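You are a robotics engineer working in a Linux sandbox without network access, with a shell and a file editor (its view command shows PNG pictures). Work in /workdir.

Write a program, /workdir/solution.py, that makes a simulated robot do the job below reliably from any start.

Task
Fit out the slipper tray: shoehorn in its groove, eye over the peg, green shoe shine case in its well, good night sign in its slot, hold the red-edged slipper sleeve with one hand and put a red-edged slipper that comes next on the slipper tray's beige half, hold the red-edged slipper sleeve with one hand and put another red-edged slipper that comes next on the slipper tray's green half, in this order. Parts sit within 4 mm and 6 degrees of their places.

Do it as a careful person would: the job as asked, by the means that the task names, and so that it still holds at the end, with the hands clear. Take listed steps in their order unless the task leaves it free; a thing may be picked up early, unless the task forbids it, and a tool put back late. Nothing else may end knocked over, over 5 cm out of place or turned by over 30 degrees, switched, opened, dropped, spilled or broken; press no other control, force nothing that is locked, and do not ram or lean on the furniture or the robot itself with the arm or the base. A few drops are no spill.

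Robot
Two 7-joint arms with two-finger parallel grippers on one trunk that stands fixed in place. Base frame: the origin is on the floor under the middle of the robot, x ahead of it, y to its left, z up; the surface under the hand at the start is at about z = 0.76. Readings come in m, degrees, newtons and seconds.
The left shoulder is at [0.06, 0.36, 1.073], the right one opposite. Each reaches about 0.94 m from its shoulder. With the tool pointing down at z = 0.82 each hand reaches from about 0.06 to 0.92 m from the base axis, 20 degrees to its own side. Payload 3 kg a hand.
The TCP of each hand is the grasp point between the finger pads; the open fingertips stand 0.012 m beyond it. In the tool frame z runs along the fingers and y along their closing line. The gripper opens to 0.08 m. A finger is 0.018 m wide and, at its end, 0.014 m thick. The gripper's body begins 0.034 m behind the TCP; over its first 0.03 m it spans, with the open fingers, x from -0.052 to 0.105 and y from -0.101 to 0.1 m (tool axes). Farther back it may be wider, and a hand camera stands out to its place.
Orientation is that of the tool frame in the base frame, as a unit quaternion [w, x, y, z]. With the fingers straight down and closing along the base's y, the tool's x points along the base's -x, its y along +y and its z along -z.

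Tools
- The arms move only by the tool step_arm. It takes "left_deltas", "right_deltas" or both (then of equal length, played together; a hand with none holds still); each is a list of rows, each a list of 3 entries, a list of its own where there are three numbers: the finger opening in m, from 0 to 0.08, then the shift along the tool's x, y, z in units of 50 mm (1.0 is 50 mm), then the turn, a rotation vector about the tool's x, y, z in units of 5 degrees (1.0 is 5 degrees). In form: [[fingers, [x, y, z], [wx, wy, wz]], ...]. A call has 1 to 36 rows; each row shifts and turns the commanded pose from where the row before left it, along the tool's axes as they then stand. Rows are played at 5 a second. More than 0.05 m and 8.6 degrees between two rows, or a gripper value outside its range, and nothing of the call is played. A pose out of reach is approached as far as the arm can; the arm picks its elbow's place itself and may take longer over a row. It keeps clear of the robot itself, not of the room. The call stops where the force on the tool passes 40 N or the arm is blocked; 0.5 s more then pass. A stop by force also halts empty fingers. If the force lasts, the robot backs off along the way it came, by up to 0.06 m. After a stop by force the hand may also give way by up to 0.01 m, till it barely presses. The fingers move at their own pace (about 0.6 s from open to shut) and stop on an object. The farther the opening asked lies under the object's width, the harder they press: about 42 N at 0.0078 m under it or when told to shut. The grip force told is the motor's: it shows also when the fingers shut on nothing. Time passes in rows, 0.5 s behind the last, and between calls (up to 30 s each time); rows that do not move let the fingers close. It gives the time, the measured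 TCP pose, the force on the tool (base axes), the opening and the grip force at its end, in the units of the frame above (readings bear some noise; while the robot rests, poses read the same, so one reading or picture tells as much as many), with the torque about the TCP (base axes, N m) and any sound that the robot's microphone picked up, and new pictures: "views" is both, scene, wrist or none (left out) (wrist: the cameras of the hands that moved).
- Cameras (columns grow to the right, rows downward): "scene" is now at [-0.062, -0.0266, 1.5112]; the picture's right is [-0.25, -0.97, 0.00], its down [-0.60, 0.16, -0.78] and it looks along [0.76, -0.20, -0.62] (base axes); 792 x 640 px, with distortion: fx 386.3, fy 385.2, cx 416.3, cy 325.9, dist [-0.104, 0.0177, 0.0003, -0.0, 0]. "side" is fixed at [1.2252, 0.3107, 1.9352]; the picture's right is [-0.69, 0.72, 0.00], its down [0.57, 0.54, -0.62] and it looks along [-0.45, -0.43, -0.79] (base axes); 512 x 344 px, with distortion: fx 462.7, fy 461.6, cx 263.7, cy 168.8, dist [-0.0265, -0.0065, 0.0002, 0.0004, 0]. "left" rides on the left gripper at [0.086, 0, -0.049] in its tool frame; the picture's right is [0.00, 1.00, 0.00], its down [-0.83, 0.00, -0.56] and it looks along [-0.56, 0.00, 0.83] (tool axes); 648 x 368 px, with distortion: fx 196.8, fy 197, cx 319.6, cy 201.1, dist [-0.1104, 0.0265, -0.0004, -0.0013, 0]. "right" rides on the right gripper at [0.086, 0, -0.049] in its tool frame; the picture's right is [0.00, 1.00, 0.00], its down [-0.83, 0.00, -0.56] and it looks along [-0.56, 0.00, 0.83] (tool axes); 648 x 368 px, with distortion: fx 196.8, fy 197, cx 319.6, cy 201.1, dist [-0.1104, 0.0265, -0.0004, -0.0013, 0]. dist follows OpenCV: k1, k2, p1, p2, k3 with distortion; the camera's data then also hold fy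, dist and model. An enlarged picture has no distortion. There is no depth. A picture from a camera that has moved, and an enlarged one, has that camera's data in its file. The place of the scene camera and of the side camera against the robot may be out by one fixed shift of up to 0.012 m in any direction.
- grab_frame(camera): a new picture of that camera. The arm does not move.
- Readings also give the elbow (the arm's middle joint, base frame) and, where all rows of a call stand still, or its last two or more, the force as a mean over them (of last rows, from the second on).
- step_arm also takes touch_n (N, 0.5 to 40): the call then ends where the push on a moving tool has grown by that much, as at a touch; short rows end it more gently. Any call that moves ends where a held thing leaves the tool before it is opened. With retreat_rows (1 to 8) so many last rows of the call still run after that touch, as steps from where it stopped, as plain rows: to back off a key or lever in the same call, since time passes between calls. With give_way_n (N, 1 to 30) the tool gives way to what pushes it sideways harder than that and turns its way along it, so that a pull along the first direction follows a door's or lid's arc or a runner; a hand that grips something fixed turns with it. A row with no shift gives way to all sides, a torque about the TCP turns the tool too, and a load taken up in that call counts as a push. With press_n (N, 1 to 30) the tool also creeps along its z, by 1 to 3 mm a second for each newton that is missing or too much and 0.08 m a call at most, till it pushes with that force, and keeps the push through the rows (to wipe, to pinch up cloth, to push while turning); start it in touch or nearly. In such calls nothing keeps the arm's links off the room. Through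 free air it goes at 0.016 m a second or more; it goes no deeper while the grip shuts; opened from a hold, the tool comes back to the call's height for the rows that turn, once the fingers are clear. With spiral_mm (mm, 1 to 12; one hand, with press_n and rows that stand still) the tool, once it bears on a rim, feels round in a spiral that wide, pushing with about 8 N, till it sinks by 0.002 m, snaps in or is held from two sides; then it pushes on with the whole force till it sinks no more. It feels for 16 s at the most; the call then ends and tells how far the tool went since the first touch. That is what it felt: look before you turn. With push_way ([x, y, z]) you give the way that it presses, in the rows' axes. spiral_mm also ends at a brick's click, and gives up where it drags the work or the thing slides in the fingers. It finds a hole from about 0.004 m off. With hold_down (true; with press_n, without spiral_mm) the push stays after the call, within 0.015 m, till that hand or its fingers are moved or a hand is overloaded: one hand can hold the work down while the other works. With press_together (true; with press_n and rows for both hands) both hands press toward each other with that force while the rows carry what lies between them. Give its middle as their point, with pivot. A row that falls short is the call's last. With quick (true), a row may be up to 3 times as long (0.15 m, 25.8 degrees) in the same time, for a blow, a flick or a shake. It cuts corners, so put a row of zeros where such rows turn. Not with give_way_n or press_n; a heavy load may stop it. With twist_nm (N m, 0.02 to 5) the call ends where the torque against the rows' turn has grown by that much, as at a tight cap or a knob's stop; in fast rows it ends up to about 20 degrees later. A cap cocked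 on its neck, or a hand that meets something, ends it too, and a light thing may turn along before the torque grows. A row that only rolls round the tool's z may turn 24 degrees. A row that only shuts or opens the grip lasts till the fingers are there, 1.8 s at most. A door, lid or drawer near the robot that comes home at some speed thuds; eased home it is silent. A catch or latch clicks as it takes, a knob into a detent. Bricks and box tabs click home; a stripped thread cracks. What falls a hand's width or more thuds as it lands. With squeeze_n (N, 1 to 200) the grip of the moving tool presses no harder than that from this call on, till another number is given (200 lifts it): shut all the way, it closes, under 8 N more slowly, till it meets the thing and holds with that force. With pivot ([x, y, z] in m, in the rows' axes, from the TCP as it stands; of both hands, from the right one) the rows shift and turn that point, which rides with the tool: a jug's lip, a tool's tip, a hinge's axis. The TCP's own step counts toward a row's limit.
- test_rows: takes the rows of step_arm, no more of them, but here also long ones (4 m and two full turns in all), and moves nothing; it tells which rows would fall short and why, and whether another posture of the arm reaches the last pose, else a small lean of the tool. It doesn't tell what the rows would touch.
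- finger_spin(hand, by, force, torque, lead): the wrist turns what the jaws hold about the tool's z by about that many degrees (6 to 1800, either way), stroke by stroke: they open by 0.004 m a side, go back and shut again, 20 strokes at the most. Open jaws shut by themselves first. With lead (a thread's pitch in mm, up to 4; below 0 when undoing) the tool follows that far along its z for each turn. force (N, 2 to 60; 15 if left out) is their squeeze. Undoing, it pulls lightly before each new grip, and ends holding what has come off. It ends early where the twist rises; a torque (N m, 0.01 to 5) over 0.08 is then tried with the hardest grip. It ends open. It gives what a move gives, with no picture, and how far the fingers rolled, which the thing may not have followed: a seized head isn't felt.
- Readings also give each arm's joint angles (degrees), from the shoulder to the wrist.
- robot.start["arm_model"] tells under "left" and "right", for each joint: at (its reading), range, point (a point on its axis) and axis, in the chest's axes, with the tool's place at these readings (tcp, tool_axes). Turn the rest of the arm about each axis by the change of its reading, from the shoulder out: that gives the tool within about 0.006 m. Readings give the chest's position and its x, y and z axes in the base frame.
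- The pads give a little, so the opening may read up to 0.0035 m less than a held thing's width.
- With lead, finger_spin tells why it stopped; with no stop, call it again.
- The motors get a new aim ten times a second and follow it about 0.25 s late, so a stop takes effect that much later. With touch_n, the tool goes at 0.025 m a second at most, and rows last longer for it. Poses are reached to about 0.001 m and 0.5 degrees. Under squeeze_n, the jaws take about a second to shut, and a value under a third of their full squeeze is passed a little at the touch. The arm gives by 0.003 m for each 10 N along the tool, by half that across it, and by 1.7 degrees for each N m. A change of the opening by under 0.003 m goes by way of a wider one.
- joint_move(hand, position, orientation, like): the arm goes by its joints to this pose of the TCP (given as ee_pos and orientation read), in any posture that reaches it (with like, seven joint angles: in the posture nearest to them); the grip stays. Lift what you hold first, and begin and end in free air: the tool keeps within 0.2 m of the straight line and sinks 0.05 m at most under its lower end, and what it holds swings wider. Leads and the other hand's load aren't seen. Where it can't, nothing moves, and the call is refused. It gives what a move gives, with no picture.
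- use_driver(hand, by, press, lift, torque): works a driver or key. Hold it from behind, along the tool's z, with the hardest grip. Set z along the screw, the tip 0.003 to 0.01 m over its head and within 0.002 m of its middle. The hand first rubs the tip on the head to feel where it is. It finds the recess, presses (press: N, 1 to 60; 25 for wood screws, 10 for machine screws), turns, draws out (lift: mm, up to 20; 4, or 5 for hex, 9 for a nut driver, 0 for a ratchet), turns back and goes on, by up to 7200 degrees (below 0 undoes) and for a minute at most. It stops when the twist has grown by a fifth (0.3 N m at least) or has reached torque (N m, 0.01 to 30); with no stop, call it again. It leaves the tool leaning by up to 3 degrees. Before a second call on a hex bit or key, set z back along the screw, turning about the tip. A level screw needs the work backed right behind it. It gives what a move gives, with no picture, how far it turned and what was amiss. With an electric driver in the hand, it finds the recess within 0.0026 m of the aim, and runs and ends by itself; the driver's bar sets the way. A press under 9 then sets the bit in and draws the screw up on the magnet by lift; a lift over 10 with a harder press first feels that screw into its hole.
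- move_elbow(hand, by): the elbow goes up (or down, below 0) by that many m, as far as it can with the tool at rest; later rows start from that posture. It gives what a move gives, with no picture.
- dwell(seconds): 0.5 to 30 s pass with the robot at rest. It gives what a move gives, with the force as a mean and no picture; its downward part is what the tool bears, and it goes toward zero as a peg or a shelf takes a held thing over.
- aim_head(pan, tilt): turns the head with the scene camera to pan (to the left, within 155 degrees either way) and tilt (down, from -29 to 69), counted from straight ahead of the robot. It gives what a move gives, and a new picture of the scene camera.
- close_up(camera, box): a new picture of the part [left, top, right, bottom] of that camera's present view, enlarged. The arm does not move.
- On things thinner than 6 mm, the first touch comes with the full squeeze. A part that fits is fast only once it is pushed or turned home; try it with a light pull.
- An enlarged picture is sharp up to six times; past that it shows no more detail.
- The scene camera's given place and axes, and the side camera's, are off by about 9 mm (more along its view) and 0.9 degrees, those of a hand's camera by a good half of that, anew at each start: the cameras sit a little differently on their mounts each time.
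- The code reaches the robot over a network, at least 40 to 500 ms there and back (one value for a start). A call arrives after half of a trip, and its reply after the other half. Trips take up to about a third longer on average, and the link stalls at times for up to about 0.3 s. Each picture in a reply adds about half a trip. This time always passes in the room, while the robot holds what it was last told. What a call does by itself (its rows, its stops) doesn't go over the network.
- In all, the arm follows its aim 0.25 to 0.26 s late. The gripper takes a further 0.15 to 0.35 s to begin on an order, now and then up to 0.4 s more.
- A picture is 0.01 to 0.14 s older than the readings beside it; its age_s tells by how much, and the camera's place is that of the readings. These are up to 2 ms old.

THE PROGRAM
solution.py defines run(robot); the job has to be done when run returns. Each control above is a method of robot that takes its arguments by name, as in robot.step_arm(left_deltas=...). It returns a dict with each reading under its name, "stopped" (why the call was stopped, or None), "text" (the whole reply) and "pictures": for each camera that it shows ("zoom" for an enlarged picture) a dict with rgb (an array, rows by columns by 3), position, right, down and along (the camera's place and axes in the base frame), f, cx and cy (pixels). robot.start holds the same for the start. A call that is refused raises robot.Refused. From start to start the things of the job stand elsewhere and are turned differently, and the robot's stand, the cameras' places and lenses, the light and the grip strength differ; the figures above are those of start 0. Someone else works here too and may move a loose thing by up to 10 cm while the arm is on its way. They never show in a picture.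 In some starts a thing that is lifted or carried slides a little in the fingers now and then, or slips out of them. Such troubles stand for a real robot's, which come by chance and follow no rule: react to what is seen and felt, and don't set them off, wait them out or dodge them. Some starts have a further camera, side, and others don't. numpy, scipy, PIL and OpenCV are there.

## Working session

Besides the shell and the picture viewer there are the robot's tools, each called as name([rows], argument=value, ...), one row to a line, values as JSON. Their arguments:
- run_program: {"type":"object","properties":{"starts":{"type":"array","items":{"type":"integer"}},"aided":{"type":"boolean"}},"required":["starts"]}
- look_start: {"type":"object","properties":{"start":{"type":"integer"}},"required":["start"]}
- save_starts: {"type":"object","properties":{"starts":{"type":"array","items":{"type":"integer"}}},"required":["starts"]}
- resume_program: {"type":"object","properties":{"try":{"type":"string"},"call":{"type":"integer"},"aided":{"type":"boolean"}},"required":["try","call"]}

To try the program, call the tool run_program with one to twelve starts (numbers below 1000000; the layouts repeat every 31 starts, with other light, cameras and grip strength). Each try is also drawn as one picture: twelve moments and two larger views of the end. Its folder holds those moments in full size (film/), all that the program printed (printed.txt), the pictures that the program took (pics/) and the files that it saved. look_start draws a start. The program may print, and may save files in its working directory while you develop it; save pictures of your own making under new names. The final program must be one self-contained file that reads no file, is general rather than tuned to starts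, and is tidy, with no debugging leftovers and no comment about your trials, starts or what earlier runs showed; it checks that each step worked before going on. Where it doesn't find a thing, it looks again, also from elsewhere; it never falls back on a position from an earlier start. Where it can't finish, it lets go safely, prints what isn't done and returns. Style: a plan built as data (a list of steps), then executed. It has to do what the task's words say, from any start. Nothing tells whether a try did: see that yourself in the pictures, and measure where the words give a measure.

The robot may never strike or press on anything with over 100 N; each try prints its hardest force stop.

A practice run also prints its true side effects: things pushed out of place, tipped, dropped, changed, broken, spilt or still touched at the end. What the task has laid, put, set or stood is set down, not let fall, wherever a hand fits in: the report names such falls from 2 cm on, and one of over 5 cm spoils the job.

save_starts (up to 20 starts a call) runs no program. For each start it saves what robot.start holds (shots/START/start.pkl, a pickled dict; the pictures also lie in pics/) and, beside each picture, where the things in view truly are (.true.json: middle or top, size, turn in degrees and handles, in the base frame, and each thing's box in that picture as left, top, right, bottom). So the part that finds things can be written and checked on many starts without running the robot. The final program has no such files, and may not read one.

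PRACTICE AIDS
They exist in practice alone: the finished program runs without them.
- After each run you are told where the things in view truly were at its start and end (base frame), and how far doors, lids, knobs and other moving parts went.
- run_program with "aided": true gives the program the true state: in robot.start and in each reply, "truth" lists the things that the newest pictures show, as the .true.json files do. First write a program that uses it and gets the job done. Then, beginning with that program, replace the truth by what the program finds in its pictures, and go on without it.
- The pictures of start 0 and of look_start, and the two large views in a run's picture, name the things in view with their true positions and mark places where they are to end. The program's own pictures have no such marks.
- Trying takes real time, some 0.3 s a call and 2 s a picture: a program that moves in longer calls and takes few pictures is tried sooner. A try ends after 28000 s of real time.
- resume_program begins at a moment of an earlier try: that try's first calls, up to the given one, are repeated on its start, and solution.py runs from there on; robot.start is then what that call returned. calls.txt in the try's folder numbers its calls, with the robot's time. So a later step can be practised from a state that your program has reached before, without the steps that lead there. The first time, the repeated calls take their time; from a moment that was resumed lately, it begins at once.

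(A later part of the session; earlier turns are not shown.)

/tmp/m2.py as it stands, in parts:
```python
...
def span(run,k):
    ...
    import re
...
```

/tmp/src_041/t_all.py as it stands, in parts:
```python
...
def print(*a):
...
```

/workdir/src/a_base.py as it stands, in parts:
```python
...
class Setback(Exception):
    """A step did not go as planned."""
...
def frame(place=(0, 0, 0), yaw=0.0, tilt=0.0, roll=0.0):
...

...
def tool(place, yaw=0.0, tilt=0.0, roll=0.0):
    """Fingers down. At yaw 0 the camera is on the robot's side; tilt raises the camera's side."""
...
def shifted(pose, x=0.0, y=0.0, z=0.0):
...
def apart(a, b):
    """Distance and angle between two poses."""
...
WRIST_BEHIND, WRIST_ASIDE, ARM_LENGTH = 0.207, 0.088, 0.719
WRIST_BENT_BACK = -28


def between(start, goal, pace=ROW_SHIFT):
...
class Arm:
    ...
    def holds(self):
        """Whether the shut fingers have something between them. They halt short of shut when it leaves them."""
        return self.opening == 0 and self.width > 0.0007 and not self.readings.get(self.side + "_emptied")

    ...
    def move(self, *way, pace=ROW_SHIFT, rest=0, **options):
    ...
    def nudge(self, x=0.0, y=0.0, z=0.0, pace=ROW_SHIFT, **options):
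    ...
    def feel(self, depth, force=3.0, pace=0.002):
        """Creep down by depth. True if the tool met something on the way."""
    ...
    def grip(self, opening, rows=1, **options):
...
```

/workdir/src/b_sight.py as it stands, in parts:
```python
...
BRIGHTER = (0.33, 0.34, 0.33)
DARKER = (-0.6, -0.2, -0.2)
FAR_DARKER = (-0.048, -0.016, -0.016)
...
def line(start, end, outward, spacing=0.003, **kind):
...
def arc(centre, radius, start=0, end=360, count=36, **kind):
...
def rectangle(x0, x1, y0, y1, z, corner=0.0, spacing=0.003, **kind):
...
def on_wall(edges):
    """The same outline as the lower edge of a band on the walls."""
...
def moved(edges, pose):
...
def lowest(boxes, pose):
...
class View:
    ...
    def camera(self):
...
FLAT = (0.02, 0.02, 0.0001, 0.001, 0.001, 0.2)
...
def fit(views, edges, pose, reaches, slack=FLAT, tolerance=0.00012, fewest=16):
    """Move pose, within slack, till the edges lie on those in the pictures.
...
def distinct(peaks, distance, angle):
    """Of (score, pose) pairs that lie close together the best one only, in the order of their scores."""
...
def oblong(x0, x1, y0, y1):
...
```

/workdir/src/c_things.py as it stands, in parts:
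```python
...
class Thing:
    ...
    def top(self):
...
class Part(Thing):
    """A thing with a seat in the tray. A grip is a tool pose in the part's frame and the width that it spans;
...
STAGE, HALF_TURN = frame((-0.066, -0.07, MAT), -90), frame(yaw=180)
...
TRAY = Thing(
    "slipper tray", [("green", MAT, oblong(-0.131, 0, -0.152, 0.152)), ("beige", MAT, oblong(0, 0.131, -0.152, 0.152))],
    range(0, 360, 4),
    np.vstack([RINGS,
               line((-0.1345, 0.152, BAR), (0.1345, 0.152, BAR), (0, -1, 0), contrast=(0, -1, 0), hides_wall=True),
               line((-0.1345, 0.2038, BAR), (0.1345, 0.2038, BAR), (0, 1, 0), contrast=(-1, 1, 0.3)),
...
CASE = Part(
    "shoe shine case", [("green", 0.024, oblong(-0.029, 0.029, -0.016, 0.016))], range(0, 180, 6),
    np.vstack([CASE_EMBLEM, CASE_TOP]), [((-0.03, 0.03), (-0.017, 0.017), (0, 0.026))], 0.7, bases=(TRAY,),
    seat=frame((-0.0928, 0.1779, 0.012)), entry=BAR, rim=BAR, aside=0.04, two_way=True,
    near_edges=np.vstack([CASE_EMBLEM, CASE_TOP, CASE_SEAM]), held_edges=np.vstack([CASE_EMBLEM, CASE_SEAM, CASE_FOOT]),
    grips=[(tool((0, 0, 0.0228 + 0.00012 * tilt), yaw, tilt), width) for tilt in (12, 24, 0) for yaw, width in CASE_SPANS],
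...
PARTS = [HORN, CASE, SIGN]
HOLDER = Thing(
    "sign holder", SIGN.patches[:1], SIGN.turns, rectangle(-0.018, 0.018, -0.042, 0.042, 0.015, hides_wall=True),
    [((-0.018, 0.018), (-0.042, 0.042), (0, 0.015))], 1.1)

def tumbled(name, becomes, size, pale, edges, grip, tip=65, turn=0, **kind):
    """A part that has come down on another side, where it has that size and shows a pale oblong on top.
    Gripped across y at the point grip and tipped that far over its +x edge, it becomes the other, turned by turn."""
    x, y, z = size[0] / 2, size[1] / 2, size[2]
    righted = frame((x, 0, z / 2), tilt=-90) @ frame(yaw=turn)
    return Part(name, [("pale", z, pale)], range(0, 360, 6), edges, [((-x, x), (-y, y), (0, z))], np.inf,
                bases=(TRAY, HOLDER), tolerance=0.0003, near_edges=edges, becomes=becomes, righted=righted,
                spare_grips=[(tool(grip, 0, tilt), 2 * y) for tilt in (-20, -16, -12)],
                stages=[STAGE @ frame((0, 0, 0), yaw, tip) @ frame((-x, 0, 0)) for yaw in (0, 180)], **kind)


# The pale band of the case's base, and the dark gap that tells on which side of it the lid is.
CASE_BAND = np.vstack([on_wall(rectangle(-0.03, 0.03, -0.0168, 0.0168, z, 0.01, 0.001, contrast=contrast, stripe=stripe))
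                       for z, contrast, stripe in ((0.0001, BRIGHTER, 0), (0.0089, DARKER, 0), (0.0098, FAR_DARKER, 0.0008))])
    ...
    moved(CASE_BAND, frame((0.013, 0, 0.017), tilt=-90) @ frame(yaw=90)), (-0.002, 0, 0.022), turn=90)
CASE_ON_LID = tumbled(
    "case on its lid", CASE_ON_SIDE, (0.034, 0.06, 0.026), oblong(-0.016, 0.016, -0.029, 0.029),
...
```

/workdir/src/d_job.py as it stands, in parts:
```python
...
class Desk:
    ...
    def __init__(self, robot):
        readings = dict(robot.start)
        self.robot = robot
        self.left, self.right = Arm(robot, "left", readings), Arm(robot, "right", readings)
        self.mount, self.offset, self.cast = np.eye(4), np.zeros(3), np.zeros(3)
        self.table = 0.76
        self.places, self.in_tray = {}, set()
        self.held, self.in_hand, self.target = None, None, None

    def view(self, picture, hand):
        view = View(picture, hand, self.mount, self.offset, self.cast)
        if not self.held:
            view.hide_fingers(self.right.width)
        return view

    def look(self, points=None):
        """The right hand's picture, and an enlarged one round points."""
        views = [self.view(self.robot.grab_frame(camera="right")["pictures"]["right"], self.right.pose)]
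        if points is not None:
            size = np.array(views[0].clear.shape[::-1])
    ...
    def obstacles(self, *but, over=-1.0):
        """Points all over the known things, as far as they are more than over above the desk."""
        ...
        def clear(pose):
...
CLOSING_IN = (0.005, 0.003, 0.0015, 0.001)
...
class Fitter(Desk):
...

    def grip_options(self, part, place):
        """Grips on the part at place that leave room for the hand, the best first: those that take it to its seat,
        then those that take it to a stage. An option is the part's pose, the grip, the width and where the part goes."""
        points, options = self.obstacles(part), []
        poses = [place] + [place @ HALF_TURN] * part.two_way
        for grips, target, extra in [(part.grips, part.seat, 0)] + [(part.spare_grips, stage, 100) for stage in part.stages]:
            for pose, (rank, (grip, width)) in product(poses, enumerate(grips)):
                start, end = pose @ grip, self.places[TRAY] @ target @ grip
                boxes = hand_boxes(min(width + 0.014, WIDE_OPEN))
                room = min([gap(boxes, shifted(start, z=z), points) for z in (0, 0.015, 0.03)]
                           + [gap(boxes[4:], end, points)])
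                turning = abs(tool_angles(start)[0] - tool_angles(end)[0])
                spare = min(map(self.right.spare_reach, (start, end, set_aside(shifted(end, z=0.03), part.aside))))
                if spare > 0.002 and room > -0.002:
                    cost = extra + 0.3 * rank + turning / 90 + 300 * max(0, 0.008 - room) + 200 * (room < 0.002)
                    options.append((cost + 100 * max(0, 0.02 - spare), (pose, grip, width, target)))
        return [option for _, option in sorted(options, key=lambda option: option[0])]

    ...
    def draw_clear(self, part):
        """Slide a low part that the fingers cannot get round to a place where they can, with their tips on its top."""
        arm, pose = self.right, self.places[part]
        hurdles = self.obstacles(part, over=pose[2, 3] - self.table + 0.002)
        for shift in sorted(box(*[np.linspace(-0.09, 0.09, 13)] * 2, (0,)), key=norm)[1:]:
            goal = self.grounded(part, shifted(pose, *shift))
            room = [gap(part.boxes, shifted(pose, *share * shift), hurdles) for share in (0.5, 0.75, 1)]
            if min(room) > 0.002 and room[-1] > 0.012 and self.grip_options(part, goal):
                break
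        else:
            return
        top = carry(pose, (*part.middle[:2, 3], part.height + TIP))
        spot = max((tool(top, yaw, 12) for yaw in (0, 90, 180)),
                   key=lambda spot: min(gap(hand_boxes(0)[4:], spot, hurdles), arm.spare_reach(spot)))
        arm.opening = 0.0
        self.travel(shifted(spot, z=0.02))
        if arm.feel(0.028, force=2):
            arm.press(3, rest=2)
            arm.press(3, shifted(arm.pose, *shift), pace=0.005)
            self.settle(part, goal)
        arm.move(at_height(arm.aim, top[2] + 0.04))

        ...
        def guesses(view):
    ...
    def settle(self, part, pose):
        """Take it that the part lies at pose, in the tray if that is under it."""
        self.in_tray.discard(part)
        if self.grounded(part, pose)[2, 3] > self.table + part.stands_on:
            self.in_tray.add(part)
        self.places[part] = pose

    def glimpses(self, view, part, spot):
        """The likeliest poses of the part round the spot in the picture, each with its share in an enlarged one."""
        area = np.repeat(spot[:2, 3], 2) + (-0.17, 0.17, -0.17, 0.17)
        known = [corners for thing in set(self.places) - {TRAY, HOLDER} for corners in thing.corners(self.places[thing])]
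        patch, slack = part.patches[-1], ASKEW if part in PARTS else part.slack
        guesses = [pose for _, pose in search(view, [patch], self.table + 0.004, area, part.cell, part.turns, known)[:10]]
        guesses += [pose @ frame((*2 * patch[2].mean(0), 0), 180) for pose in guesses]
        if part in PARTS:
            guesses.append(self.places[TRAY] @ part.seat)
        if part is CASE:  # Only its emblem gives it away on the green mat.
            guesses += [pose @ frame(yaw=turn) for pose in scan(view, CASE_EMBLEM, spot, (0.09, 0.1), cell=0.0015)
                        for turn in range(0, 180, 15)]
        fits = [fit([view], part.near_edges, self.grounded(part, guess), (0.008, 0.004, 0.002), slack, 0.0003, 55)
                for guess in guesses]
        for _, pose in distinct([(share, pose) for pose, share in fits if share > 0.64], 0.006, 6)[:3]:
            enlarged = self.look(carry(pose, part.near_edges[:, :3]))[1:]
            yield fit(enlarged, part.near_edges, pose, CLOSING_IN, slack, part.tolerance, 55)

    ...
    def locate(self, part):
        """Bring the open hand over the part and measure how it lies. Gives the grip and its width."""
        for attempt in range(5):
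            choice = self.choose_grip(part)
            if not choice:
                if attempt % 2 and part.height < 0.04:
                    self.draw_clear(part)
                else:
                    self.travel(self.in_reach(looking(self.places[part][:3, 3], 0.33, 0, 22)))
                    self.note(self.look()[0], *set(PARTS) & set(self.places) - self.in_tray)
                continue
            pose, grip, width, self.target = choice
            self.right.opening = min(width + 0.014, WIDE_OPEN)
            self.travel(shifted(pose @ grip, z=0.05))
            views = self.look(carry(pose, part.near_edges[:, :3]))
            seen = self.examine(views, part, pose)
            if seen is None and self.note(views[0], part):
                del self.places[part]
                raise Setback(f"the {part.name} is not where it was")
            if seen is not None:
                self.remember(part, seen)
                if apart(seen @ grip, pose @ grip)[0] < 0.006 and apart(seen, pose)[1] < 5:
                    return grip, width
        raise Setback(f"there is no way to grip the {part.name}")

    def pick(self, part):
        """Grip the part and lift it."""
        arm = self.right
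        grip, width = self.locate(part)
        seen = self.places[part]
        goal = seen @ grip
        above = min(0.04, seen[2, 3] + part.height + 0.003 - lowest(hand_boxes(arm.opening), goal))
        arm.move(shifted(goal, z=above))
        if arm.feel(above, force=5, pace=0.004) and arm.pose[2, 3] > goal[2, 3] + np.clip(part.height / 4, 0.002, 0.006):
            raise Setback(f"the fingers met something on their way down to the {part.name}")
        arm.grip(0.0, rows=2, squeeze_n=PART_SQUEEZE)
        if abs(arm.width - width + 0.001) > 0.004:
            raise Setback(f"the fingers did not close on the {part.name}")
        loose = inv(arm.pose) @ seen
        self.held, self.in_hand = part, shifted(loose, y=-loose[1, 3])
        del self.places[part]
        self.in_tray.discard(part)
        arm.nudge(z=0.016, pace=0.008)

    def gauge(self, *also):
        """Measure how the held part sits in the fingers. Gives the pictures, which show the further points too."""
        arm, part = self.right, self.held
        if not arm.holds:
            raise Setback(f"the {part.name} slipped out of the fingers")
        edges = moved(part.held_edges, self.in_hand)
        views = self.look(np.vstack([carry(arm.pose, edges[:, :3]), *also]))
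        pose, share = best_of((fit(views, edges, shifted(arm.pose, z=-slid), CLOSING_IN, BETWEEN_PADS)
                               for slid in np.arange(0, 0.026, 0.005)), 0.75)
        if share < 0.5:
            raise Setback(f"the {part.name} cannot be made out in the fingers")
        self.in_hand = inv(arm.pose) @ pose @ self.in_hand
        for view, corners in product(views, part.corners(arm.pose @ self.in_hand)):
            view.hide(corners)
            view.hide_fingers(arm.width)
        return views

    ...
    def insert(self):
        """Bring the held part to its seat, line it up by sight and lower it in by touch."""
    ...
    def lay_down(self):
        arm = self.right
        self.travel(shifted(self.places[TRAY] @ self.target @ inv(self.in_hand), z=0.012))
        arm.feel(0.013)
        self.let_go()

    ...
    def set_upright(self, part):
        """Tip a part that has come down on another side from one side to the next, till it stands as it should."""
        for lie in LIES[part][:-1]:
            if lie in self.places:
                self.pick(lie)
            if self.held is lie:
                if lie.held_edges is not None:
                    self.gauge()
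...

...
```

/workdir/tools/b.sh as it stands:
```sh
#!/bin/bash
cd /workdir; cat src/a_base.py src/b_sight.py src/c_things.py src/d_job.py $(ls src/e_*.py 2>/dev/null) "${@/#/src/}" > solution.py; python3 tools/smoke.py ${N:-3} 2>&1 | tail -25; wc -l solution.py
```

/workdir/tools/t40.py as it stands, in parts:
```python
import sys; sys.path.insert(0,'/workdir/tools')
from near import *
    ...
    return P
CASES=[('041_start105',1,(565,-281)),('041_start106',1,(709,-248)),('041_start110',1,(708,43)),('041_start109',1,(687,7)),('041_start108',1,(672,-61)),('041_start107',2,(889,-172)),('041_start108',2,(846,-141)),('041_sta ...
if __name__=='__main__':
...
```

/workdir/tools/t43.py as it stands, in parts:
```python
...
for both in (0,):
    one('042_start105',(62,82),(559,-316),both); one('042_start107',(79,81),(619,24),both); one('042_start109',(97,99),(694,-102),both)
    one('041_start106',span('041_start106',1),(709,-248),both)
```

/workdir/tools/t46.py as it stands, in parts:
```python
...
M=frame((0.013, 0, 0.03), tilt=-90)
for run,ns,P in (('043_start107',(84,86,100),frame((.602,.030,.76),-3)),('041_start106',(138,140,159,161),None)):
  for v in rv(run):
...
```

```bash
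cd /workdir && python3 - <<'E'
def sub(f,a,b,n=1):
    s=open(f).read(); assert s.count(a)==n,(f,a,s.count(a)); open(f,'w').write(s.replace(a,b))
def between(f,a,b,new):
    s=open(f).read(); i=s.index(a); j=s.index(b,i) if b else len(s); open(f,'w').write(s[:i]+new+s[j:])
A,C,D,E='src/a_base.py','src/c_things.py','src/d_job.py','src/e_slippers.py'
sub(A,'WRIST_BENT_BACK = -28\n','WRIST_BENT_BACK = -28\nTHINNEST_LOAD = {"left": 0.0007, "right": 0.01}\n')
sub(A,'''        return self.opening == 0 and self.width > 0.0007 and not self.readings.get(self.side + "_emptied")''',
'''        return self.opening == 0 and self.width > THINNEST_LOAD[self.side] and not self.readings.get(self.side + "_emptied")''')
between(C,'def tumbled(','# The pale band','''def tumbled(name, becomes, size, pale, edges, grip, tip=65, turn=0, **kind):
    """A part that has come down on another side, where it has that size and shows a pale oblong on top.
    Its seat is on the stage, tipped that far over its +x edge; from there it becomes the other, turned by turn."""
    x, y, z = size[0] / 2, size[1] / 2, size[2]
    return Part(name, [("pale", z, pale)], range(0, 360, 6), edges, [((-x, x), (-y, y), (0, z))], np.inf,
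                bases=(TRAY, HOLDER), tolerance=0.0003, near_edges=edges,
                becomes=becomes, righted=frame((x, 0, z / 2), tilt=-90) @ frame(yaw=turn),
                seat=STAGE @ frame(yaw=180, tilt=tip) @ frame((-x, 0, 0)), stages=[STAGE @ HALF_TURN],
                grips=[(tool(grip, 0, tilt), 2 * y) for tilt in (-20, -16, -12)],
                spare_grips=[(tool((0, 0, grip[2]), yaw, 12), 2 * y) for yaw in (0, 180)], **kind)


''')
sub(D,'        self.held, self.in_hand, self.target = None, None, None\n','        self.held, self.in_hand, self.target = None, None, None\n        self.ruled_out = []\n')
sub(D,'def grip_options(self, part, place):','def grip_options(self, part, place, least_room=-0.002):')
sub(D,'if spare > 0.002 and room > -0.002:','if spare > 0.002 and room > least_room:')
sub(D,'self.grip_options(part, goal):','self.grip_options(part, goal, 0.008):')
sub(D,'''        arm, pose = self.right, self.places[part]
        hurdles =''','''        arm, pose = self.right, self.places[part]
        if part.height > 0.04:
            return
        hurdles =''')
sub(D,'if attempt % 2 and part.height < 0.04:','if attempt % 2:')
sub(D,'part.turns, known)[:10]]','part.turns, known)[:14]]')
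sub(D,'''        if part in PARTS:
            guesses.append(self.places[TRAY] @ part.seat)
''','')
sub(D,'''        for _, pose in distinct([(share, pose) for pose, share in fits if share > 0.64], 0.006, 6)[:3]:
''','''        likely = [(share, pose) for pose, share in fits if share > 0.64
                  and all(lie is not part or apart(pose, there)[0] > 0.02 for lie, there in self.ruled_out)]
        for _, pose in distinct(likely, 0.006, 6)[:3]:
''')
sub(D,'''                del self.places[part]
                raise Setback(f"the {part.name} is not where it was")''','''                self.ruled_out.append((part, self.places.pop(part)))
                raise Setback(f"the {part.name} is not where it was")''')
sub(D,'''        raise Setback(f"there is no way to grip the {part.name}")''','''        del self.places[part]
        raise Setback(f"there is no way to grip the {part.name}")''')
sub(D,'''            raise Setback(f"the fingers met something on their way down to the {part.name}")''','''            arm.move(shifted(goal, z=0.05))
            self.draw_clear(part)
            raise Setback(f"the fingers met something on their way down to the {part.name}")''')
sub(D,'''        self.in_tray.discard(part)
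        arm.nudge(z=0.016, pace=0.008)
''','''        self.in_tray.discard(part)
        self.ruled_out.clear()
        arm.nudge(z=0.016, pace=0.008)

    def take(self, part):
        """Get the part into a grip that takes it to its seat, by way of a stage if need be."""
        if not self.held:
            self.pick(part)
        if self.target is not part.seat:
            self.lay_down()
            self.pick(part)
        if self.target is not part.seat:
            raise Setback(f"the {part.name} cannot be taken the right way round")
''')
sub(D,'''        if share < 0.5:
            raise Setback(f"the {part.name} cannot be made out''','''        if share < 0.5:
            self.target = part.stages[0]
            raise Setback(f"the {part.name} cannot be made out''')
sub(D,'''z=0.012))
        arm.feel(0.013)''','''z=0.018))
        arm.feel(0.019)''')
sub(D,'''            if lie in self.places:
                self.pick(lie)
            if self.held is lie:
''','''            if lie in self.places or lie is self.held:
                self.take(lie)
''')
sub(D,'''        if not self.held:
            self.pick(part)
        if self.target is not part.seat:
            self.lay_down()
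            self.pick(part)
        if self.target is not part.seat:
            raise Setback(f"the {part.name} cannot be taken the right way round")
        self.insert()''','''        self.take(part)
        self.insert()''')
E
N=6 tools/b.sh dev.py t_all.py; grep -n "cannot be made out in the fingers" runs/0[34]*/log.txt | grep PRINT | cut -d: -f1 | uniq -c; W=170 tools/ep.sh 042_start105 3 400 | grep -v "fit .*share 0.[0-4]" | sed -n '7,24p' | cut -c1-140
```

```text
0 2 ['0s The slipper tray is fitted out.', 'clock 0.0']
1 2 ['0s The slipper tray is fitted out.']
2 7 ['0s The slipper tray is fitted out.']
3 5 ['0s The slipper tray is fitted out.']
4 5 ['0s The slipper tray is fitted out.']
5 9 ['0s The slipper tray is fitted out.']
1751 solution.py
      5 runs/031_start42/log.txt
      2 runs/031_start47/log.txt
      2 runs/033_start3/log.txt
      1 runs/042_start105/log.txt
      5 runs/043_start113/log.txt
      5 runs/043_start115/log.txt
 208.8 fit glimpses #153 share 1.00 change [-1.5 0.7 -1.8 -0.6 -0.3 -0.8] at [787.7 -269.2 763.8 0.5 -0.9 179.2]
 208.8 fit rummage #155 share 1.00 change [-0.1 0.1 0.3 0.5 0.6 0. ] at [787.8 -269.3 764.1 -0.4 -0.1 179.2]
 214.2 #157 move<_drop_move<travel r 12 [802.4 -270.2 830.1 179.5 -11.6 -0.1] w80.0/79.7 g0/0 
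 214.2 fit <genexpr> #159 share 0.90 change [0.2 0.2 -1. -0.1 0.1 0. ] at [787.5 -269.5 764.5 -0.2 -0.1 179.2]
 215.7 #160 move<_drop_move<pick r 1 [806. -269. 787.6 179.2 -11.9 -0. ] w80.0/79.7 g0/0 
 216.7 #161 feel<pick<set_upright r 2 [806.3 -269.7 780.2 179.2 -11.9 -0. ] w80.0/79.7 g0/0 
 218.7 #162 grip<pick<set_upright r 2 [806.5 -269.8 780.2 179.2 -11.9 -0. ] w80.0/69.0 g0/24 
 219.9 #163 move<_drop_move<nudge r 3 [806.4 -269.3 795.4 179.2 -11.9 -0. ] w80.0/69.0 g0/24 
 219.9 PRINT put the good night sign in its slot: the fallen sign cannot be made out in the fingers
 219.9 fit <genexpr> #167 share 0.68 change [0.2 0.1 -0.7 -0.1 -0.8 -0. ] at [806.7 -269.4 796. -178.8 1.2 19.9]
 226.6 #168 move<_drop_move<travel r 19 [720.1 -377.7 825.6 88.1 78.6 -1.6] w80.0/68.9 g0/24 
 229.0 #169 feel<lay_down<set_upright r 7 [720.8 -378.2 811. 89.2 78.5 -0.3] w80.0/68.9 g0/24 STOP stopped in row 7 (right hand): the force 
 230.2 #170 grip<let_go<lay_down r 2 [720.8 -378.2 811. 88.9 78.5 -0.7] w80.0/77.9 g0/0 
 231.5 #171 move<_drop_move<nudge r 3 [720.4 -378.5 850.7 89.2 78.5 -0.3] w80.0/77.9 g0/0 
 233.4 #173 move<_drop_move<travel r 5 [720.9 -390.9 855.1 88.9 40.4 -0.4] w80.0/77.9 g0/0 
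 233.4 fit <genexpr> #175 share 0.89 change [0.8 -0. 0. 0. 0.1 -0.2] at [720.6 -391.4 765.6 0.1 0.1 -90.7]
 234.7 #176 move<_drop_move<pick r 1 [720.1 -391.4 839.3 89.3 39.9 0.2] w80.0/77.9 g0/0 
 237.2 #177 feel<pick<fit_part r 9 [720.4 -391.8 805.4 89.3 39.9 0.2] w80.0/77.9 g0/0 
```

```bash
cd /workdir && cp -r src /tmp/src_044 && cat src/{a_base,b_sight,c_things,d_job,e_slippers,dev,t_all,t_drop}.py > solution.py
```

```text
(no output)
```

run_program(starts=[106,107,109,113,115,116,117], aided=true)

```text
start 106: the program ran to its end; ended at 337 s after 249 calls; force stops 0; side effects: none; picture: runs/044_start106/film.png
truly, at the start (base frame, m): shoehorn middle [0.538, -0.203, 0.768], turned -165.0 degrees; shoe shine case middle [0.63, -0.301, 0.773], turned -82.0 degrees; good night sign middle [0.632, -0.166, 0.792], turned -97.0 degrees; red-edged slipper middle [0.59, 0.096, 0.773]; red-edged slipper sleeve middle [0.59, 0.074, 0.769]; slipper tray's beige half top [0.89, -0.324, 0.765], turned -90.0 degrees; red-edged slipper middle [0.59, 0.095, 0.764]; slipper tray's green half top [0.759, -0.324, 0.765], turned -90.0 degrees; coaster middle [0.76, 0.145, 0.763], turned -90.0 degrees; coaster middle [0.76, 0.27, 0.763], turned -90.0 degrees; sponge middle [0.755, -0.02, 0.776]; sign holder middle [0.632, -0.166, 0.767], turned -97.0 degrees; wooden tray middle [0.99, 0.115, 0.791], turned -90.0 degrees
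truly, at the end (base frame, m): shoehorn middle [0.831, -0.147, 0.78], turned -91.0 degrees; shoe shine case middle [0.697, -0.145, 0.785], turned -90.0 degrees; good night sign middle [0.933, -0.326, 0.792], turned -91.0 degrees; red-edged slipper middle [0.59, 0.096, 0.773]; red-edged slipper sleeve middle [0.59, 0.074, 0.769]; slipper tray's beige half top [0.855, -0.324, 0.765], turned -91.0 degrees; red-edged slipper middle [0.59, 0.095, 0.764]; slipper tray's green half top [0.724, -0.323, 0.765], turned -91.0 degrees; slipper tray middle [0.799, -0.3, 0.775], turned -91.0 degrees; night light middle [1.135, -0.36, 0.835], turned -90.0 degrees; water bottle middle [1.1, -0.52, 0.847], turned -110.0 degrees; lid middle [1.1, -0.52, 0.931], turned -110.0 degrees; water bottle middle [1.105, -0.59, 0.847], turned -95.0 degrees; lid middle [1.105, -0.59, 0.931], turned -95.0 degrees; sign holder middle [0.632, -0.166, 0.767], turned -97.0 degrees; sponge middle [0.755, -0.02, 0.776]
DROP shoehorn [0.539, -0.201, 0.839] -> ([0.541, -0.203, 0.768], -164.0, 0, [0.76, 0.776])
48s dropped
  found shoehorn [0.54, -0.2, 0.77] -74
OK shoehorn
DROP shoe shine case [0.699, -0.104, 0.838] -> ([0.681, -0.268, 0.782], -40.0, 90, [0.765, 0.799])
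113s dropped
  found case on its side [0.681, -0.269, 0.783] 167
  found shoe shine case [0.722, -0.378, 0.779] 180
198s the held thing left the tool; the commanded pose is now the measured one
  found shoe shine case [0.725, -0.319, 0.78] 5
OK shoe shine case
DROP good night sign [0.777, -0.246, 0.854] -> ([0.798, -0.282, 0.767], -91.0, 90, [0.765, 0.77])
258s dropped
  found fallen sign [0.798, -0.283, 0.768] 179
294s the held thing left the tool; the commanded pose is now the measured one
  found fallen sign [0.723, -0.423, 0.768] 87
  found good night sign [0.722, -0.39, 0.793] 89
OK good night sign

start 107: the program ran to its end; ended at 445 s after 319 calls; force stops 0; side effects: none; picture: runs/044_start107/film.png
truly, at the start (base frame, m): shoehorn middle [0.488, -0.075, 0.768], turned 0.0 degrees; shoe shine case middle [0.546, -0.014, 0.773], turned 5.0 degrees; good night sign middle [0.614, -0.085, 0.792], turned -103.0 degrees; red-edged slipper middle [0.59, 0.246, 0.773]; red-edged slipper sleeve middle [0.59, 0.224, 0.769]; slipper tray's beige half top [0.89, -0.174, 0.765], turned -90.0 degrees; red-edged slipper middle [0.59, 0.245, 0.764]; slipper tray's green half top [0.759, -0.174, 0.765], turned -90.0 degrees; coaster middle [0.76, 0.295, 0.763], turned -90.0 degrees; sponge middle [0.755, 0.13, 0.776]; coaster middle [0.76, 0.42, 0.763], turned -90.0 degrees; sign holder middle [0.614, -0.085, 0.767], turned -103.0 degrees; slipper tray middle [0.834, -0.15, 0.775], turned -90.0 degrees
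truly, at the end (base frame, m): shoehorn middle [0.83, 0.005, 0.78], turned -91.0 degrees; shoe shine case middle [0.696, 0.006, 0.785], turned -91.0 degrees; good night sign middle [0.886, -0.174, 0.767], turned -91.0 degrees; red-edged slipper middle [0.59, 0.246, 0.773]; red-edged slipper sleeve middle [0.59, 0.224, 0.769]; slipper tray's beige half top [0.852, -0.174, 0.765], turned -91.0 degrees; red-edged slipper middle [0.59, 0.245, 0.764]; slipper tray's green half top [0.721, -0.172, 0.765], turned -91.0 degrees; slipper tray middle [0.796, -0.149, 0.775], turned -91.0 degrees; sign holder middle [0.614, -0.085, 0.767], turned -103.0 degrees; slipper sleeve middle [0.774, -0.509, 0.769]; grey-edged slipper middle [0.776, -0.53, 0.776]; grey-edged slipper middle [0.774, -0.531, 0.764]; lid middle [1.1, -0.37, 0.931], turned -110.0 degrees; sponge middle [0.755, 0.13, 0.776]; coaster middle [0.76, 0.42, 0.763], turned -90.0 degrees
DROP shoehorn [0.776, 0.001, 0.854] -> ([0.751, -0.006, 0.788], -160.0, 0, [0.78, 0.796])
58s dropped
  found shoehorn [0.752, -0.003, 0.787] -70
OK shoehorn
DROP shoe shine case [0.647, 0.004, 0.815] -> ([0.602, 0.024, 0.79], -118.0, 90, [0.76, 0.82])
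102s dropped
204s the shoe shine case is not where it was
  found case on its end [0.601, 0.024, 0.79] 152
  found shoe shine case [0.72, -0.215, 0.779] 89
OK shoe shine case
DROP good night sign [0.919, -0.175, 0.827] -> ([0.886, -0.174, 0.767], -91.0, 90, [0.765, 0.77])
312s dropped
  found fallen sign [0.887, -0.174, 0.768] -1
339s there is no way to grip the fallen sign
  found fallen sign [0.887, -0.175, 0.768] -1
364s there is no way to grip the fallen sign
  found fallen sign [0.887, -0.175, 0.768] -1
391s there is no way to grip the fallen sign
  found fallen sign [0.887, -0.175, 0.768] -1
417s there is no way to grip the fallen sign
  found fallen sign [0.887, -0.175, 0.768] -1
444s there is no way to grip the fallen sign
FAILED good night sign

start 109: the program ran to its end; ended at 778 s after 400 calls; force stops 0; side effects: none; picture: runs/044_start109/film.png
truly, at the start (base frame, m): shoehorn middle [0.525, -0.149, 0.768], turned -58.0 degrees; shoe shine case middle [0.64, -0.145, 0.773], turned -3.0 degrees; good night sign middle [0.647, 0.009, 0.792], turned -103.0 degrees; red-edged slipper middle [0.59, 0.245, 0.764]; red-edged slipper sleeve middle [0.59, 0.224, 0.769]; slipper tray's beige half top [0.89, -0.174, 0.765], turned -90.0 degrees; red-edged slipper middle [0.59, 0.246, 0.773]; slipper tray's green half top [0.759, -0.174, 0.765], turned -90.0 degrees; sign holder middle [0.647, 0.009, 0.767], turned -103.0 degrees; slipper tray middle [0.834, -0.15, 0.775], turned -90.0 degrees; sponge middle [0.755, 0.13, 0.776]; coaster middle [0.76, 0.295, 0.763], turned -90.0 degrees; slipper sleeve middle [0.774, -0.509, 0.769]; grey-edged slipper middle [0.776, -0.53, 0.776]; coaster middle [0.76, 0.42, 0.763], turned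 -90.0 degrees; grey-edged slipper middle [0.774, -0.53, 0.764]
truly, at the end (base frame, m): shoehorn middle [0.725, -0.047, 0.775], turned -90.0 degrees; shoe shine case middle [0.687, -0.102, 0.782], turned -76.0 degrees; good night sign middle [0.93, -0.174, 0.792], turned 89.0 degrees; red-edged slipper middle [0.59, 0.245, 0.764]; red-edged slipper sleeve middle [0.59, 0.224, 0.769]; slipper tray's beige half top [0.851, -0.173, 0.765], turned -90.0 degrees; red-edged slipper middle [0.59, 0.246, 0.773]; slipper tray's green half top [0.72, -0.172, 0.765], turned -90.0 degrees; slipper tray middle [0.795, -0.149, 0.775], turned -90.0 degrees; night light middle [1.135, -0.21, 0.835], turned -90.0 degrees; water bottle middle [1.1, -0.37, 0.847], turned -110.0 degrees; lid middle [1.1, -0.37, 0.931], turned -110.0 degrees; water bottle middle [1.105, -0.44, 0.847], turned -95.0 degrees; lid middle [1.105, -0.44, 0.931], turned -95.0 degrees; sign holder middle [0.634, 0.009, 0.767], turned -91.0 degrees; sponge middle [0.755, 0.13, 0.776]
DROP shoehorn [0.757, -0.031, 0.823] -> ([0.725, -0.045, 0.775], -88.0, 2, [0.765, 0.785])
78s dropped
  found shoehorn [0.723, -0.045, 0.775] 2
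99s there is no way to grip the shoehorn
  found shoehorn [0.723, -0.045, 0.775] 2
125s there is no way to grip the shoehorn
  found shoehorn [0.723, -0.045, 0.775] 2
150s there is no way to grip the shoehorn
  found shoehorn [0.723, -0.045, 0.775] 2
175s there is no way to grip the shoehorn
  found shoehorn [0.723, -0.045, 0.775] 2
200s there is no way to grip the shoehorn
FAILED shoehorn
DROP shoe shine case [0.689, -0.045, 0.814] -> ([0.695, -0.099, 0.782], -38.0, 90, [0.765, 0.799])
220s dropped
  found case on its side [0.696, -0.1, 0.782] 97
241s the case on its side is not where it was
  found case on its end [0.703, -0.077, 0.795] -83
357s the case on its end is not where it was
492s the shoe shine case is nowhere to be seen
  found case on its end [0.676, -0.102, 0.795] 96
569s the case on its end is not where it was
692s the shoe shine case is nowhere to be seen
FAILED shoe shine case
DROP good night sign [0.758, -0.073, 0.832] -> ([0.762, -0.097, 0.777], -53.0, 96, [0.765, 0.788])
714s dropped
  found fallen sign [0.762, -0.097, 0.776] 37
731s the fingers met something on their way down to the fallen sign
  found good night sign [0.72, -0.241, 0.793] 90
OK good night sign

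start 113: the program ran to its end; ended at 250 s after 170 calls; force stops 0; side effects: none; picture: runs/044_start113/film.png
truly, at the start (base frame, m): shoehorn middle [0.504, -0.028, 0.768], turned 14.0 degrees; shoe shine case middle [0.618, -0.12, 0.773], turned 103.0 degrees; good night sign middle [0.611, 0.011, 0.792], turned -92.0 degrees; red-edged slipper middle [0.59, 0.246, 0.773]; red-edged slipper sleeve middle [0.59, 0.224, 0.769]; slipper tray's beige half top [0.89, -0.174, 0.765], turned -90.0 degrees; red-edged slipper middle [0.59, 0.245, 0.764]; slipper tray's green half top [0.759, -0.174, 0.765], turned -90.0 degrees; coaster middle [0.76, 0.295, 0.763], turned -90.0 degrees; sponge middle [0.755, 0.13, 0.776]; sign holder middle [0.611, 0.011, 0.767], turned -92.0 degrees; coaster middle [0.76, 0.42, 0.763], turned -90.0 degrees; slipper tray middle [0.834, -0.15, 0.775], turned -90.0 degrees; slipper sleeve middle [0.774, -0.509, 0.769]
truly, at the end (base frame, m): shoehorn middle [0.829, 0.003, 0.78], turned -91.0 degrees; shoe shine case middle [0.695, 0.004, 0.785], turned 90.0 degrees; good night sign middle [0.93, -0.176, 0.792], turned -91.0 degrees; red-edged slipper middle [0.59, 0.246, 0.773]; red-edged slipper sleeve middle [0.59, 0.224, 0.769]; slipper tray's beige half top [0.851, -0.175, 0.765], turned -90.0 degrees; red-edged slipper middle [0.59, 0.245, 0.764]; slipper tray's green half top [0.72, -0.174, 0.765], turned -90.0 degrees; slipper tray middle [0.795, -0.151, 0.775], turned -90.0 degrees; night light middle [1.135, -0.21, 0.835], turned -90.0 degrees; water bottle middle [1.1, -0.37, 0.847], turned -110.0 degrees; lid middle [1.1, -0.37, 0.931], turned -110.0 degrees; water bottle middle [1.105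, -0.44, 0.847], turned -95.0 degrees; lid middle [1.105, -0.44, 0.931], turned -95.0 degrees; sponge middle [0.755, 0.13, 0.776]; slipper sleeve middle [0.95, -0.529, 0.769]
DROP shoehorn [0.703, -0.162, 0.819] -> ([0.666, -0.137, 0.776], 121.0, 3, [0.765, 0.788])
59s dropped
  found shoehorn [0.668, -0.135, 0.776] -149
  found shoehorn [0.653, -0.18, 0.777] -149
OK shoehorn
DROP shoe shine case [0.655, 0.006, 0.836] -> ([0.553, -0.051, 0.773], 146.0, 0, [0.76, 0.786])
151s dropped
  found shoe shine case [0.554, -0.051, 0.774] 56
OK shoe shine case
DROP good night sign [0.781, -0.091, 0.853] -> ([0.747, -0.072, 0.792], -91.0, 0, [0.765, 0.82])
210s dropped
  found good night sign [0.747, -0.073, 0.793] 178
OK good night sign

start 115: the program ran to its end; ended at 220 s after 178 calls; force stops 0; side effects: none; picture: runs/044_start115/film.png
truly, at the start (base frame, m): shoehorn middle [0.483, -0.05, 0.768], turned -9.0 degrees; shoe shine case middle [0.589, -0.156, 0.773], turned 58.0 degrees; good night sign middle [0.623, -0.01, 0.792], turned -68.0 degrees; red-edged slipper middle [0.59, 0.246, 0.773]; red-edged slipper sleeve middle [0.59, 0.224, 0.769]; slipper tray's beige half top [0.89, -0.174, 0.765], turned -90.0 degrees; red-edged slipper middle [0.59, 0.245, 0.764]; slipper tray's green half top [0.759, -0.174, 0.765], turned -90.0 degrees; sign holder middle [0.623, -0.01, 0.767], turned -68.0 degrees; sponge middle [0.755, 0.13, 0.776]; coaster middle [0.76, 0.295, 0.763], turned -90.0 degrees; slipper tray middle [0.834, -0.15, 0.775], turned -90.0 degrees; coaster middle [0.76, 0.42, 0.763], turned -90.0 degrees; slipper sleeve middle [0.774, -0.509, 0.769]
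truly, at the end (base frame, m): shoehorn middle [0.831, 0.003, 0.78], turned -91.0 degrees; shoe shine case middle [0.698, 0.007, 0.785], turned 90.0 degrees; good night sign middle [0.931, -0.174, 0.792], turned -91.0 degrees; red-edged slipper middle [0.59, 0.246, 0.773]; red-edged slipper sleeve middle [0.59, 0.224, 0.769]; slipper tray's beige half top [0.853, -0.174, 0.765], turned -91.0 degrees; red-edged slipper middle [0.59, 0.245, 0.764]; slipper tray's green half top [0.722, -0.172, 0.765], turned -91.0 degrees; slipper tray middle [0.797, -0.149, 0.775], turned -91.0 degrees; night light middle [1.135, -0.21, 0.835], turned -90.0 degrees; water bottle middle [1.1, -0.37, 0.847], turned -110.0 degrees; lid middle [1.1, -0.37, 0.931], turned -110.0 degrees; water bottle middle [1.105, -0.44, 0.847], turned -95.0 degrees; lid middle [1.105, -0.44, 0.931], turned -95.0 degrees; sponge middle [0.755, 0.13, 0.776]; sign holder middle [0.622, -0.011, 0.767], turned -69.0 degrees
56s row 1 steps farther than a row can; nothing moved
OK shoehorn
DROP shoe shine case [0.698, 0.046, 0.813] -> ([0.681, 0.011, 0.793], 84.0, 0, [0.78, 0.806])
132s dropped
  found shoe shine case [0.681, 0.011, 0.792] 174
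OK shoe shine case
DROP good night sign [0.621, -0.009, 0.854] -> ([0.637, 0.015, 0.78], -90.0, 84, [0.775, 0.786])
170s dropped
  found fallen sign [0.637, 0.015, 0.779] -180
  found good night sign [0.721, -0.238, 0.792] 89
OK good night sign

start 116: the program ran to its end; ended at 230 s after 161 calls; force stops 0; side effects: none; picture: runs/044_start116/film.png
truly, at the start (base frame, m): shoehorn middle [0.516, -0.181, 0.768], turned -79.0 degrees; shoe shine case middle [0.605, -0.266, 0.773], turned 46.0 degrees; good night sign middle [0.65, -0.171, 0.792], turned -96.0 degrees; red-edged slipper middle [0.59, 0.096, 0.773]; red-edged slipper sleeve middle [0.59, 0.074, 0.769]; slipper tray's beige half top [0.89, -0.324, 0.765], turned -90.0 degrees; red-edged slipper middle [0.59, 0.095, 0.764]; slipper tray's green half top [0.759, -0.324, 0.765], turned -90.0 degrees; coaster middle [0.76, 0.145, 0.763], turned -90.0 degrees; sponge middle [0.755, -0.02, 0.776]; coaster middle [0.76, 0.27, 0.763], turned -90.0 degrees; sign holder middle [0.65, -0.171, 0.767], turned -96.0 degrees
truly, at the end (base frame, m): shoehorn middle [0.835, -0.147, 0.78], turned -91.0 degrees; shoe shine case middle [0.7, -0.145, 0.785], turned 89.0 degrees; good night sign middle [0.711, -0.201, 0.767], turned 179.0 degrees; red-edged slipper middle [0.59, 0.096, 0.773]; red-edged slipper sleeve middle [0.59, 0.074, 0.769]; slipper tray's beige half top [0.856, -0.325, 0.765], turned -91.0 degrees; red-edged slipper middle [0.59, 0.095, 0.764]; slipper tray's green half top [0.725, -0.323, 0.765], turned -91.0 degrees; sign holder middle [0.638, -0.173, 0.767], turned -92.0 degrees; slipper tray middle [0.799, -0.3, 0.775], turned -91.0 degrees; sponge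 middle [0.755, -0.02, 0.776]; coaster middle [0.76, 0.145, 0.763], turned -90.0 degrees; wooden tray middle [0.99, 0.115, 0.791], turned -90.0 degrees
DROP shoehorn [0.632, -0.17, 0.854] -> ([0.556, -0.174, 0.776], -78.0, 6, [0.76, 0.792])
61s dropped
  found shoehorn [0.554, -0.175, 0.774] 12
OK shoehorn
DROP shoe shine case [0.626, -0.228, 0.857] -> ([0.617, -0.248, 0.773], 30.0, 0, [0.76, 0.786])
116s dropped
  found shoe shine case [0.617, -0.248, 0.773] 120
OK shoe shine case
DROP good night sign [0.814, -0.266, 0.855] -> ([0.711, -0.201, 0.767], 179.0, 90, [0.765, 0.77])
173s dropped
  found fallen sign [0.711, -0.202, 0.768] 89
189s the fingers met something on their way down to the fallen sign
200s the fingers met something on their way down to the fallen sign
209s the fingers met something on their way down to the fallen sign
218s the fingers met something on their way down to the fallen sign
227s the fingers met something on their way down to the fallen sign
FAILED good night sign

start 117: the program ran to its end; ended at 231 s after 156 calls; force stops 0; side effects: none; picture: runs/044_start117/film.png
truly, at the start (base frame, m): shoehorn middle [0.504, -0.121, 0.768], turned 21.0 degrees; shoe shine case middle [0.54, -0.329, 0.773], turned -57.0 degrees; good night sign middle [0.611, -0.098, 0.792], turned -68.0 degrees; red-edged slipper middle [0.59, 0.145, 0.764]; red-edged slipper sleeve middle [0.59, 0.124, 0.769]; slipper tray's beige half top [0.89, -0.274, 0.765], turned -90.0 degrees; red-edged slipper middle [0.59, 0.146, 0.773]; slipper tray's green half top [0.759, -0.274, 0.765], turned -90.0 degrees; sign holder middle [0.611, -0.098, 0.767], turned -68.0 degrees; sponge middle [0.755, 0.03, 0.776]; coaster middle [0.76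, 0.195, 0.763], turned -90.0 degrees; slipper tray middle [0.834, -0.25, 0.775], turned -90.0 degrees
truly, at the end (base frame, m): shoehorn middle [0.833, -0.095, 0.78], turned -90.0 degrees; shoe shine case middle [0.7, -0.095, 0.785], turned -90.0 degrees; good night sign middle [0.936, -0.274, 0.792], turned 89.0 degrees; red-edged slipper middle [0.59, 0.145, 0.764]; red-edged slipper sleeve middle [0.59, 0.124, 0.769]; slipper tray's beige half top [0.858, -0.274, 0.765], turned -90.0 degrees; red-edged slipper middle [0.59, 0.146, 0.773]; slipper tray's green half top [0.727, -0.273, 0.765], turned -90.0 degrees; slipper tray middle [0.801, -0.249, 0.775], turned -90.0 degrees; night light middle [1.135, -0.31, 0.835], turned -90.0 degrees; water bottle middle [1.1, -0.47, 0.847], turned -110.0 degrees; lid middle [1.1, -0.47, 0.931], turned -110.0 degrees; water bottle middle [1.105, -0.54, 0.847], turned -95.0 degrees; lid middle [1.105, -0.54, 0.931], turned -95.0 degrees; sponge middle [0.755, 0.03, 0.776]; slipper sleeve middle [0.95, -0.629, 0.769]
DROP shoehorn [0.778, -0.091, 0.851] -> ([0.76, -0.093, 0.788], -146.0, 0, [0.78, 0.796])
57s dropped
  found shoehorn [0.759, -0.09, 0.787] -56
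OK shoehorn
DROP shoe shine case [0.625, -0.162, 0.857] -> ([0.593, -0.227, 0.773], -71.0, 0, [0.76, 0.786])
100s dropped
  found shoe shine case [0.593, -0.227, 0.773] 19
OK shoe shine case
DROP good night sign [0.924, -0.274, 0.852] -> ([0.827, -0.237, 0.767], -85.0, 90, [0.765, 0.77])
150s dropped
  found fallen sign [0.827, -0.237, 0.767] 5
  found good night sign [0.726, -0.34, 0.792] 90
OK good night sign
```

```bash
cd /workdir && python3 - <<'E'
def sub(f,a,b,n=1):
    s=open(f).read(); assert s.count(a)==n,(f,a,s.count(a)); open(f,'w').write(s.replace(a,b))
def between(f,a,b,new):
    s=open(f).read(); i=s.index(a); j=s.index(b,i) if b else len(s); open(f,'w').write(s[:i]+new+s[j:])
A,C,D,E='src/a_base.py','src/c_things.py','src/d_job.py','src/e_slippers.py'
between(C,'# The pale band','CASE_ON_LID =','''def case_wall(width, height, turn):
    """The case with a wall up: the pale band of its base, and to tell on which side of that the lid is,
    its emblem from one side and the dark gap under the lid from the other."""
    band = [on_wall(rectangle(-0.03, 0.03, -0.0168, 0.0168, z, 0.01, 0.0015, contrast=contrast))
            for z, contrast in ((0.0001, BRIGHTER), (0.0089, DARKER))]
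    emblem = arc((0, 0, 0.026), 0.00725, count=48, stripe=0.00045, shows_from=(-0.35, 0, 1))
    crack = line((height / 2, 0.009 - width / 2, 0.0098), (height / 2, width / 2 - 0.009, 0.0098), (0, 0, -1), 0.0004,
                 contrast=FAR_DARKER, stripe=0.0008, shows_from=(1, 0, -6))
    return moved(np.vstack([moved(np.vstack(band), frame(yaw=turn)), emblem, crack]), frame((0.013, 0, height / 2), tilt=-90))


CASE_ON_END = tumbled("case on its end", CASE, (0.026, 0.034, 0.06), oblong(0.004, 0.013, -0.015, 0.015),
                      case_wall(0.034, 0.06, 0), (-0.002, 0, 0.042), least_share=0.78)
CASE_ON_SIDE = tumbled("case on its side", CASE, (0.026, 0.06, 0.034), oblong(0.004, 0.013, -0.028, 0.028),
                       case_wall(0.06, 0.034, 90), (-0.002, 0, 0.022), turn=90, least_share=0.78)
''')
sub(D,'points, options = self.obstacles(part), []','points, options = self.obstacles(part, over=lowest(part.boxes, place) - self.table + 0.001), []')
sub(D,'hurdles = self.obstacles(part, over=pose[2, 3] - self.table + 0.002)','hurdles = self.obstacles(part, over=lowest(part.boxes, pose) - self.table + 0.002)')
E
cat > tools/t45.py <<'E'
import sys; sys.path.insert(0,'/workdir/tools')
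from t40 import *
S,N=CASE_ON_SIDE,CASE_ON_END
for run,ns,P,part in (('042_start105',(62,78),frame((.5594,-.3146,.76),-47.5),S),('042_start107',(79,81),frame((.619,.024,.76),-139.5),S),('042_start109',(97,110),frame((.6937,-.1006,.7655),-166.7),S),
        ('044_start109',span('044_start109',1),frame((.696,-.1,.7655),97),S),('043_start107',(84,100),frame((.602,.030,.76),178),N),('044_start107',span('044_start107',1),frame((.601,.024,.76),152),N),('041_start106',(138,161),frame((.709,-.248,.7655),170),N)):
    o=[];last=None
    for v in rv(run):
        if ns[0]<=v.n<=ns[1] and norm(v.camera[:3,3]-P[:3,3])<0.25 and len(o)<9 and (last is None or v.zoom or norm(last-v.camera[:3,3])>0.01):
            last=v.camera[:3,3]
            s=[fit([v],part.near_edges,P@H@frame((0.001,0.002,0),3),CLOSING_IN,FLAT,0.0003,55)[1] for H in (np.eye(4),frame((0.017,0,0),180))]
            if max(s)>0.3: o.append('%s%s %.2f/%.2f'%(v.who[0],'z'*v.zoom,*s))
    print(run[2:3],run[-3:],' '.join(o))
E
python3 tools/t45.py
```

```text
2 105 r 0.88/0.84 rz 0.88/0.84 rz 0.88/0.84 r 0.90/0.64 rz 0.86/0.66 rz 0.85/0.67
2 107 r 0.96/0.97 rz 0.96/0.94
2 109 r 0.93/0.66 rz 0.93/0.71 l 0.60/0.59 lz 0.74/0.57 e 0.46/0.43 ez 0.46/0.52 l 0.63/0.60 lz 0.97/0.59
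4 109 r 0.97/0.69 gz 0.93/0.93 l 0.83/0.48 lz 0.85/0.37 e 0.60/0.35 ez 0.75/0.31 r 0.98/0.67 gz 0.81/0.94 r 0.97/0.66
3 107 r 0.72/0.72 r 0.86/0.70 r 0.86/0.68
4 107 r 0.88/0.37 r 0.99/0.65 r 0.91/0.64 l 0.93/0.70 lz 0.99/0.75 e 0.78/0.59 ez 0.74/0.62 r 0.99/0.71 gz 0.91/0.81
1 106 r 0.99/0.57 r 0.97/0.42 r 1.00/0.55 r 0.98/0.37
```

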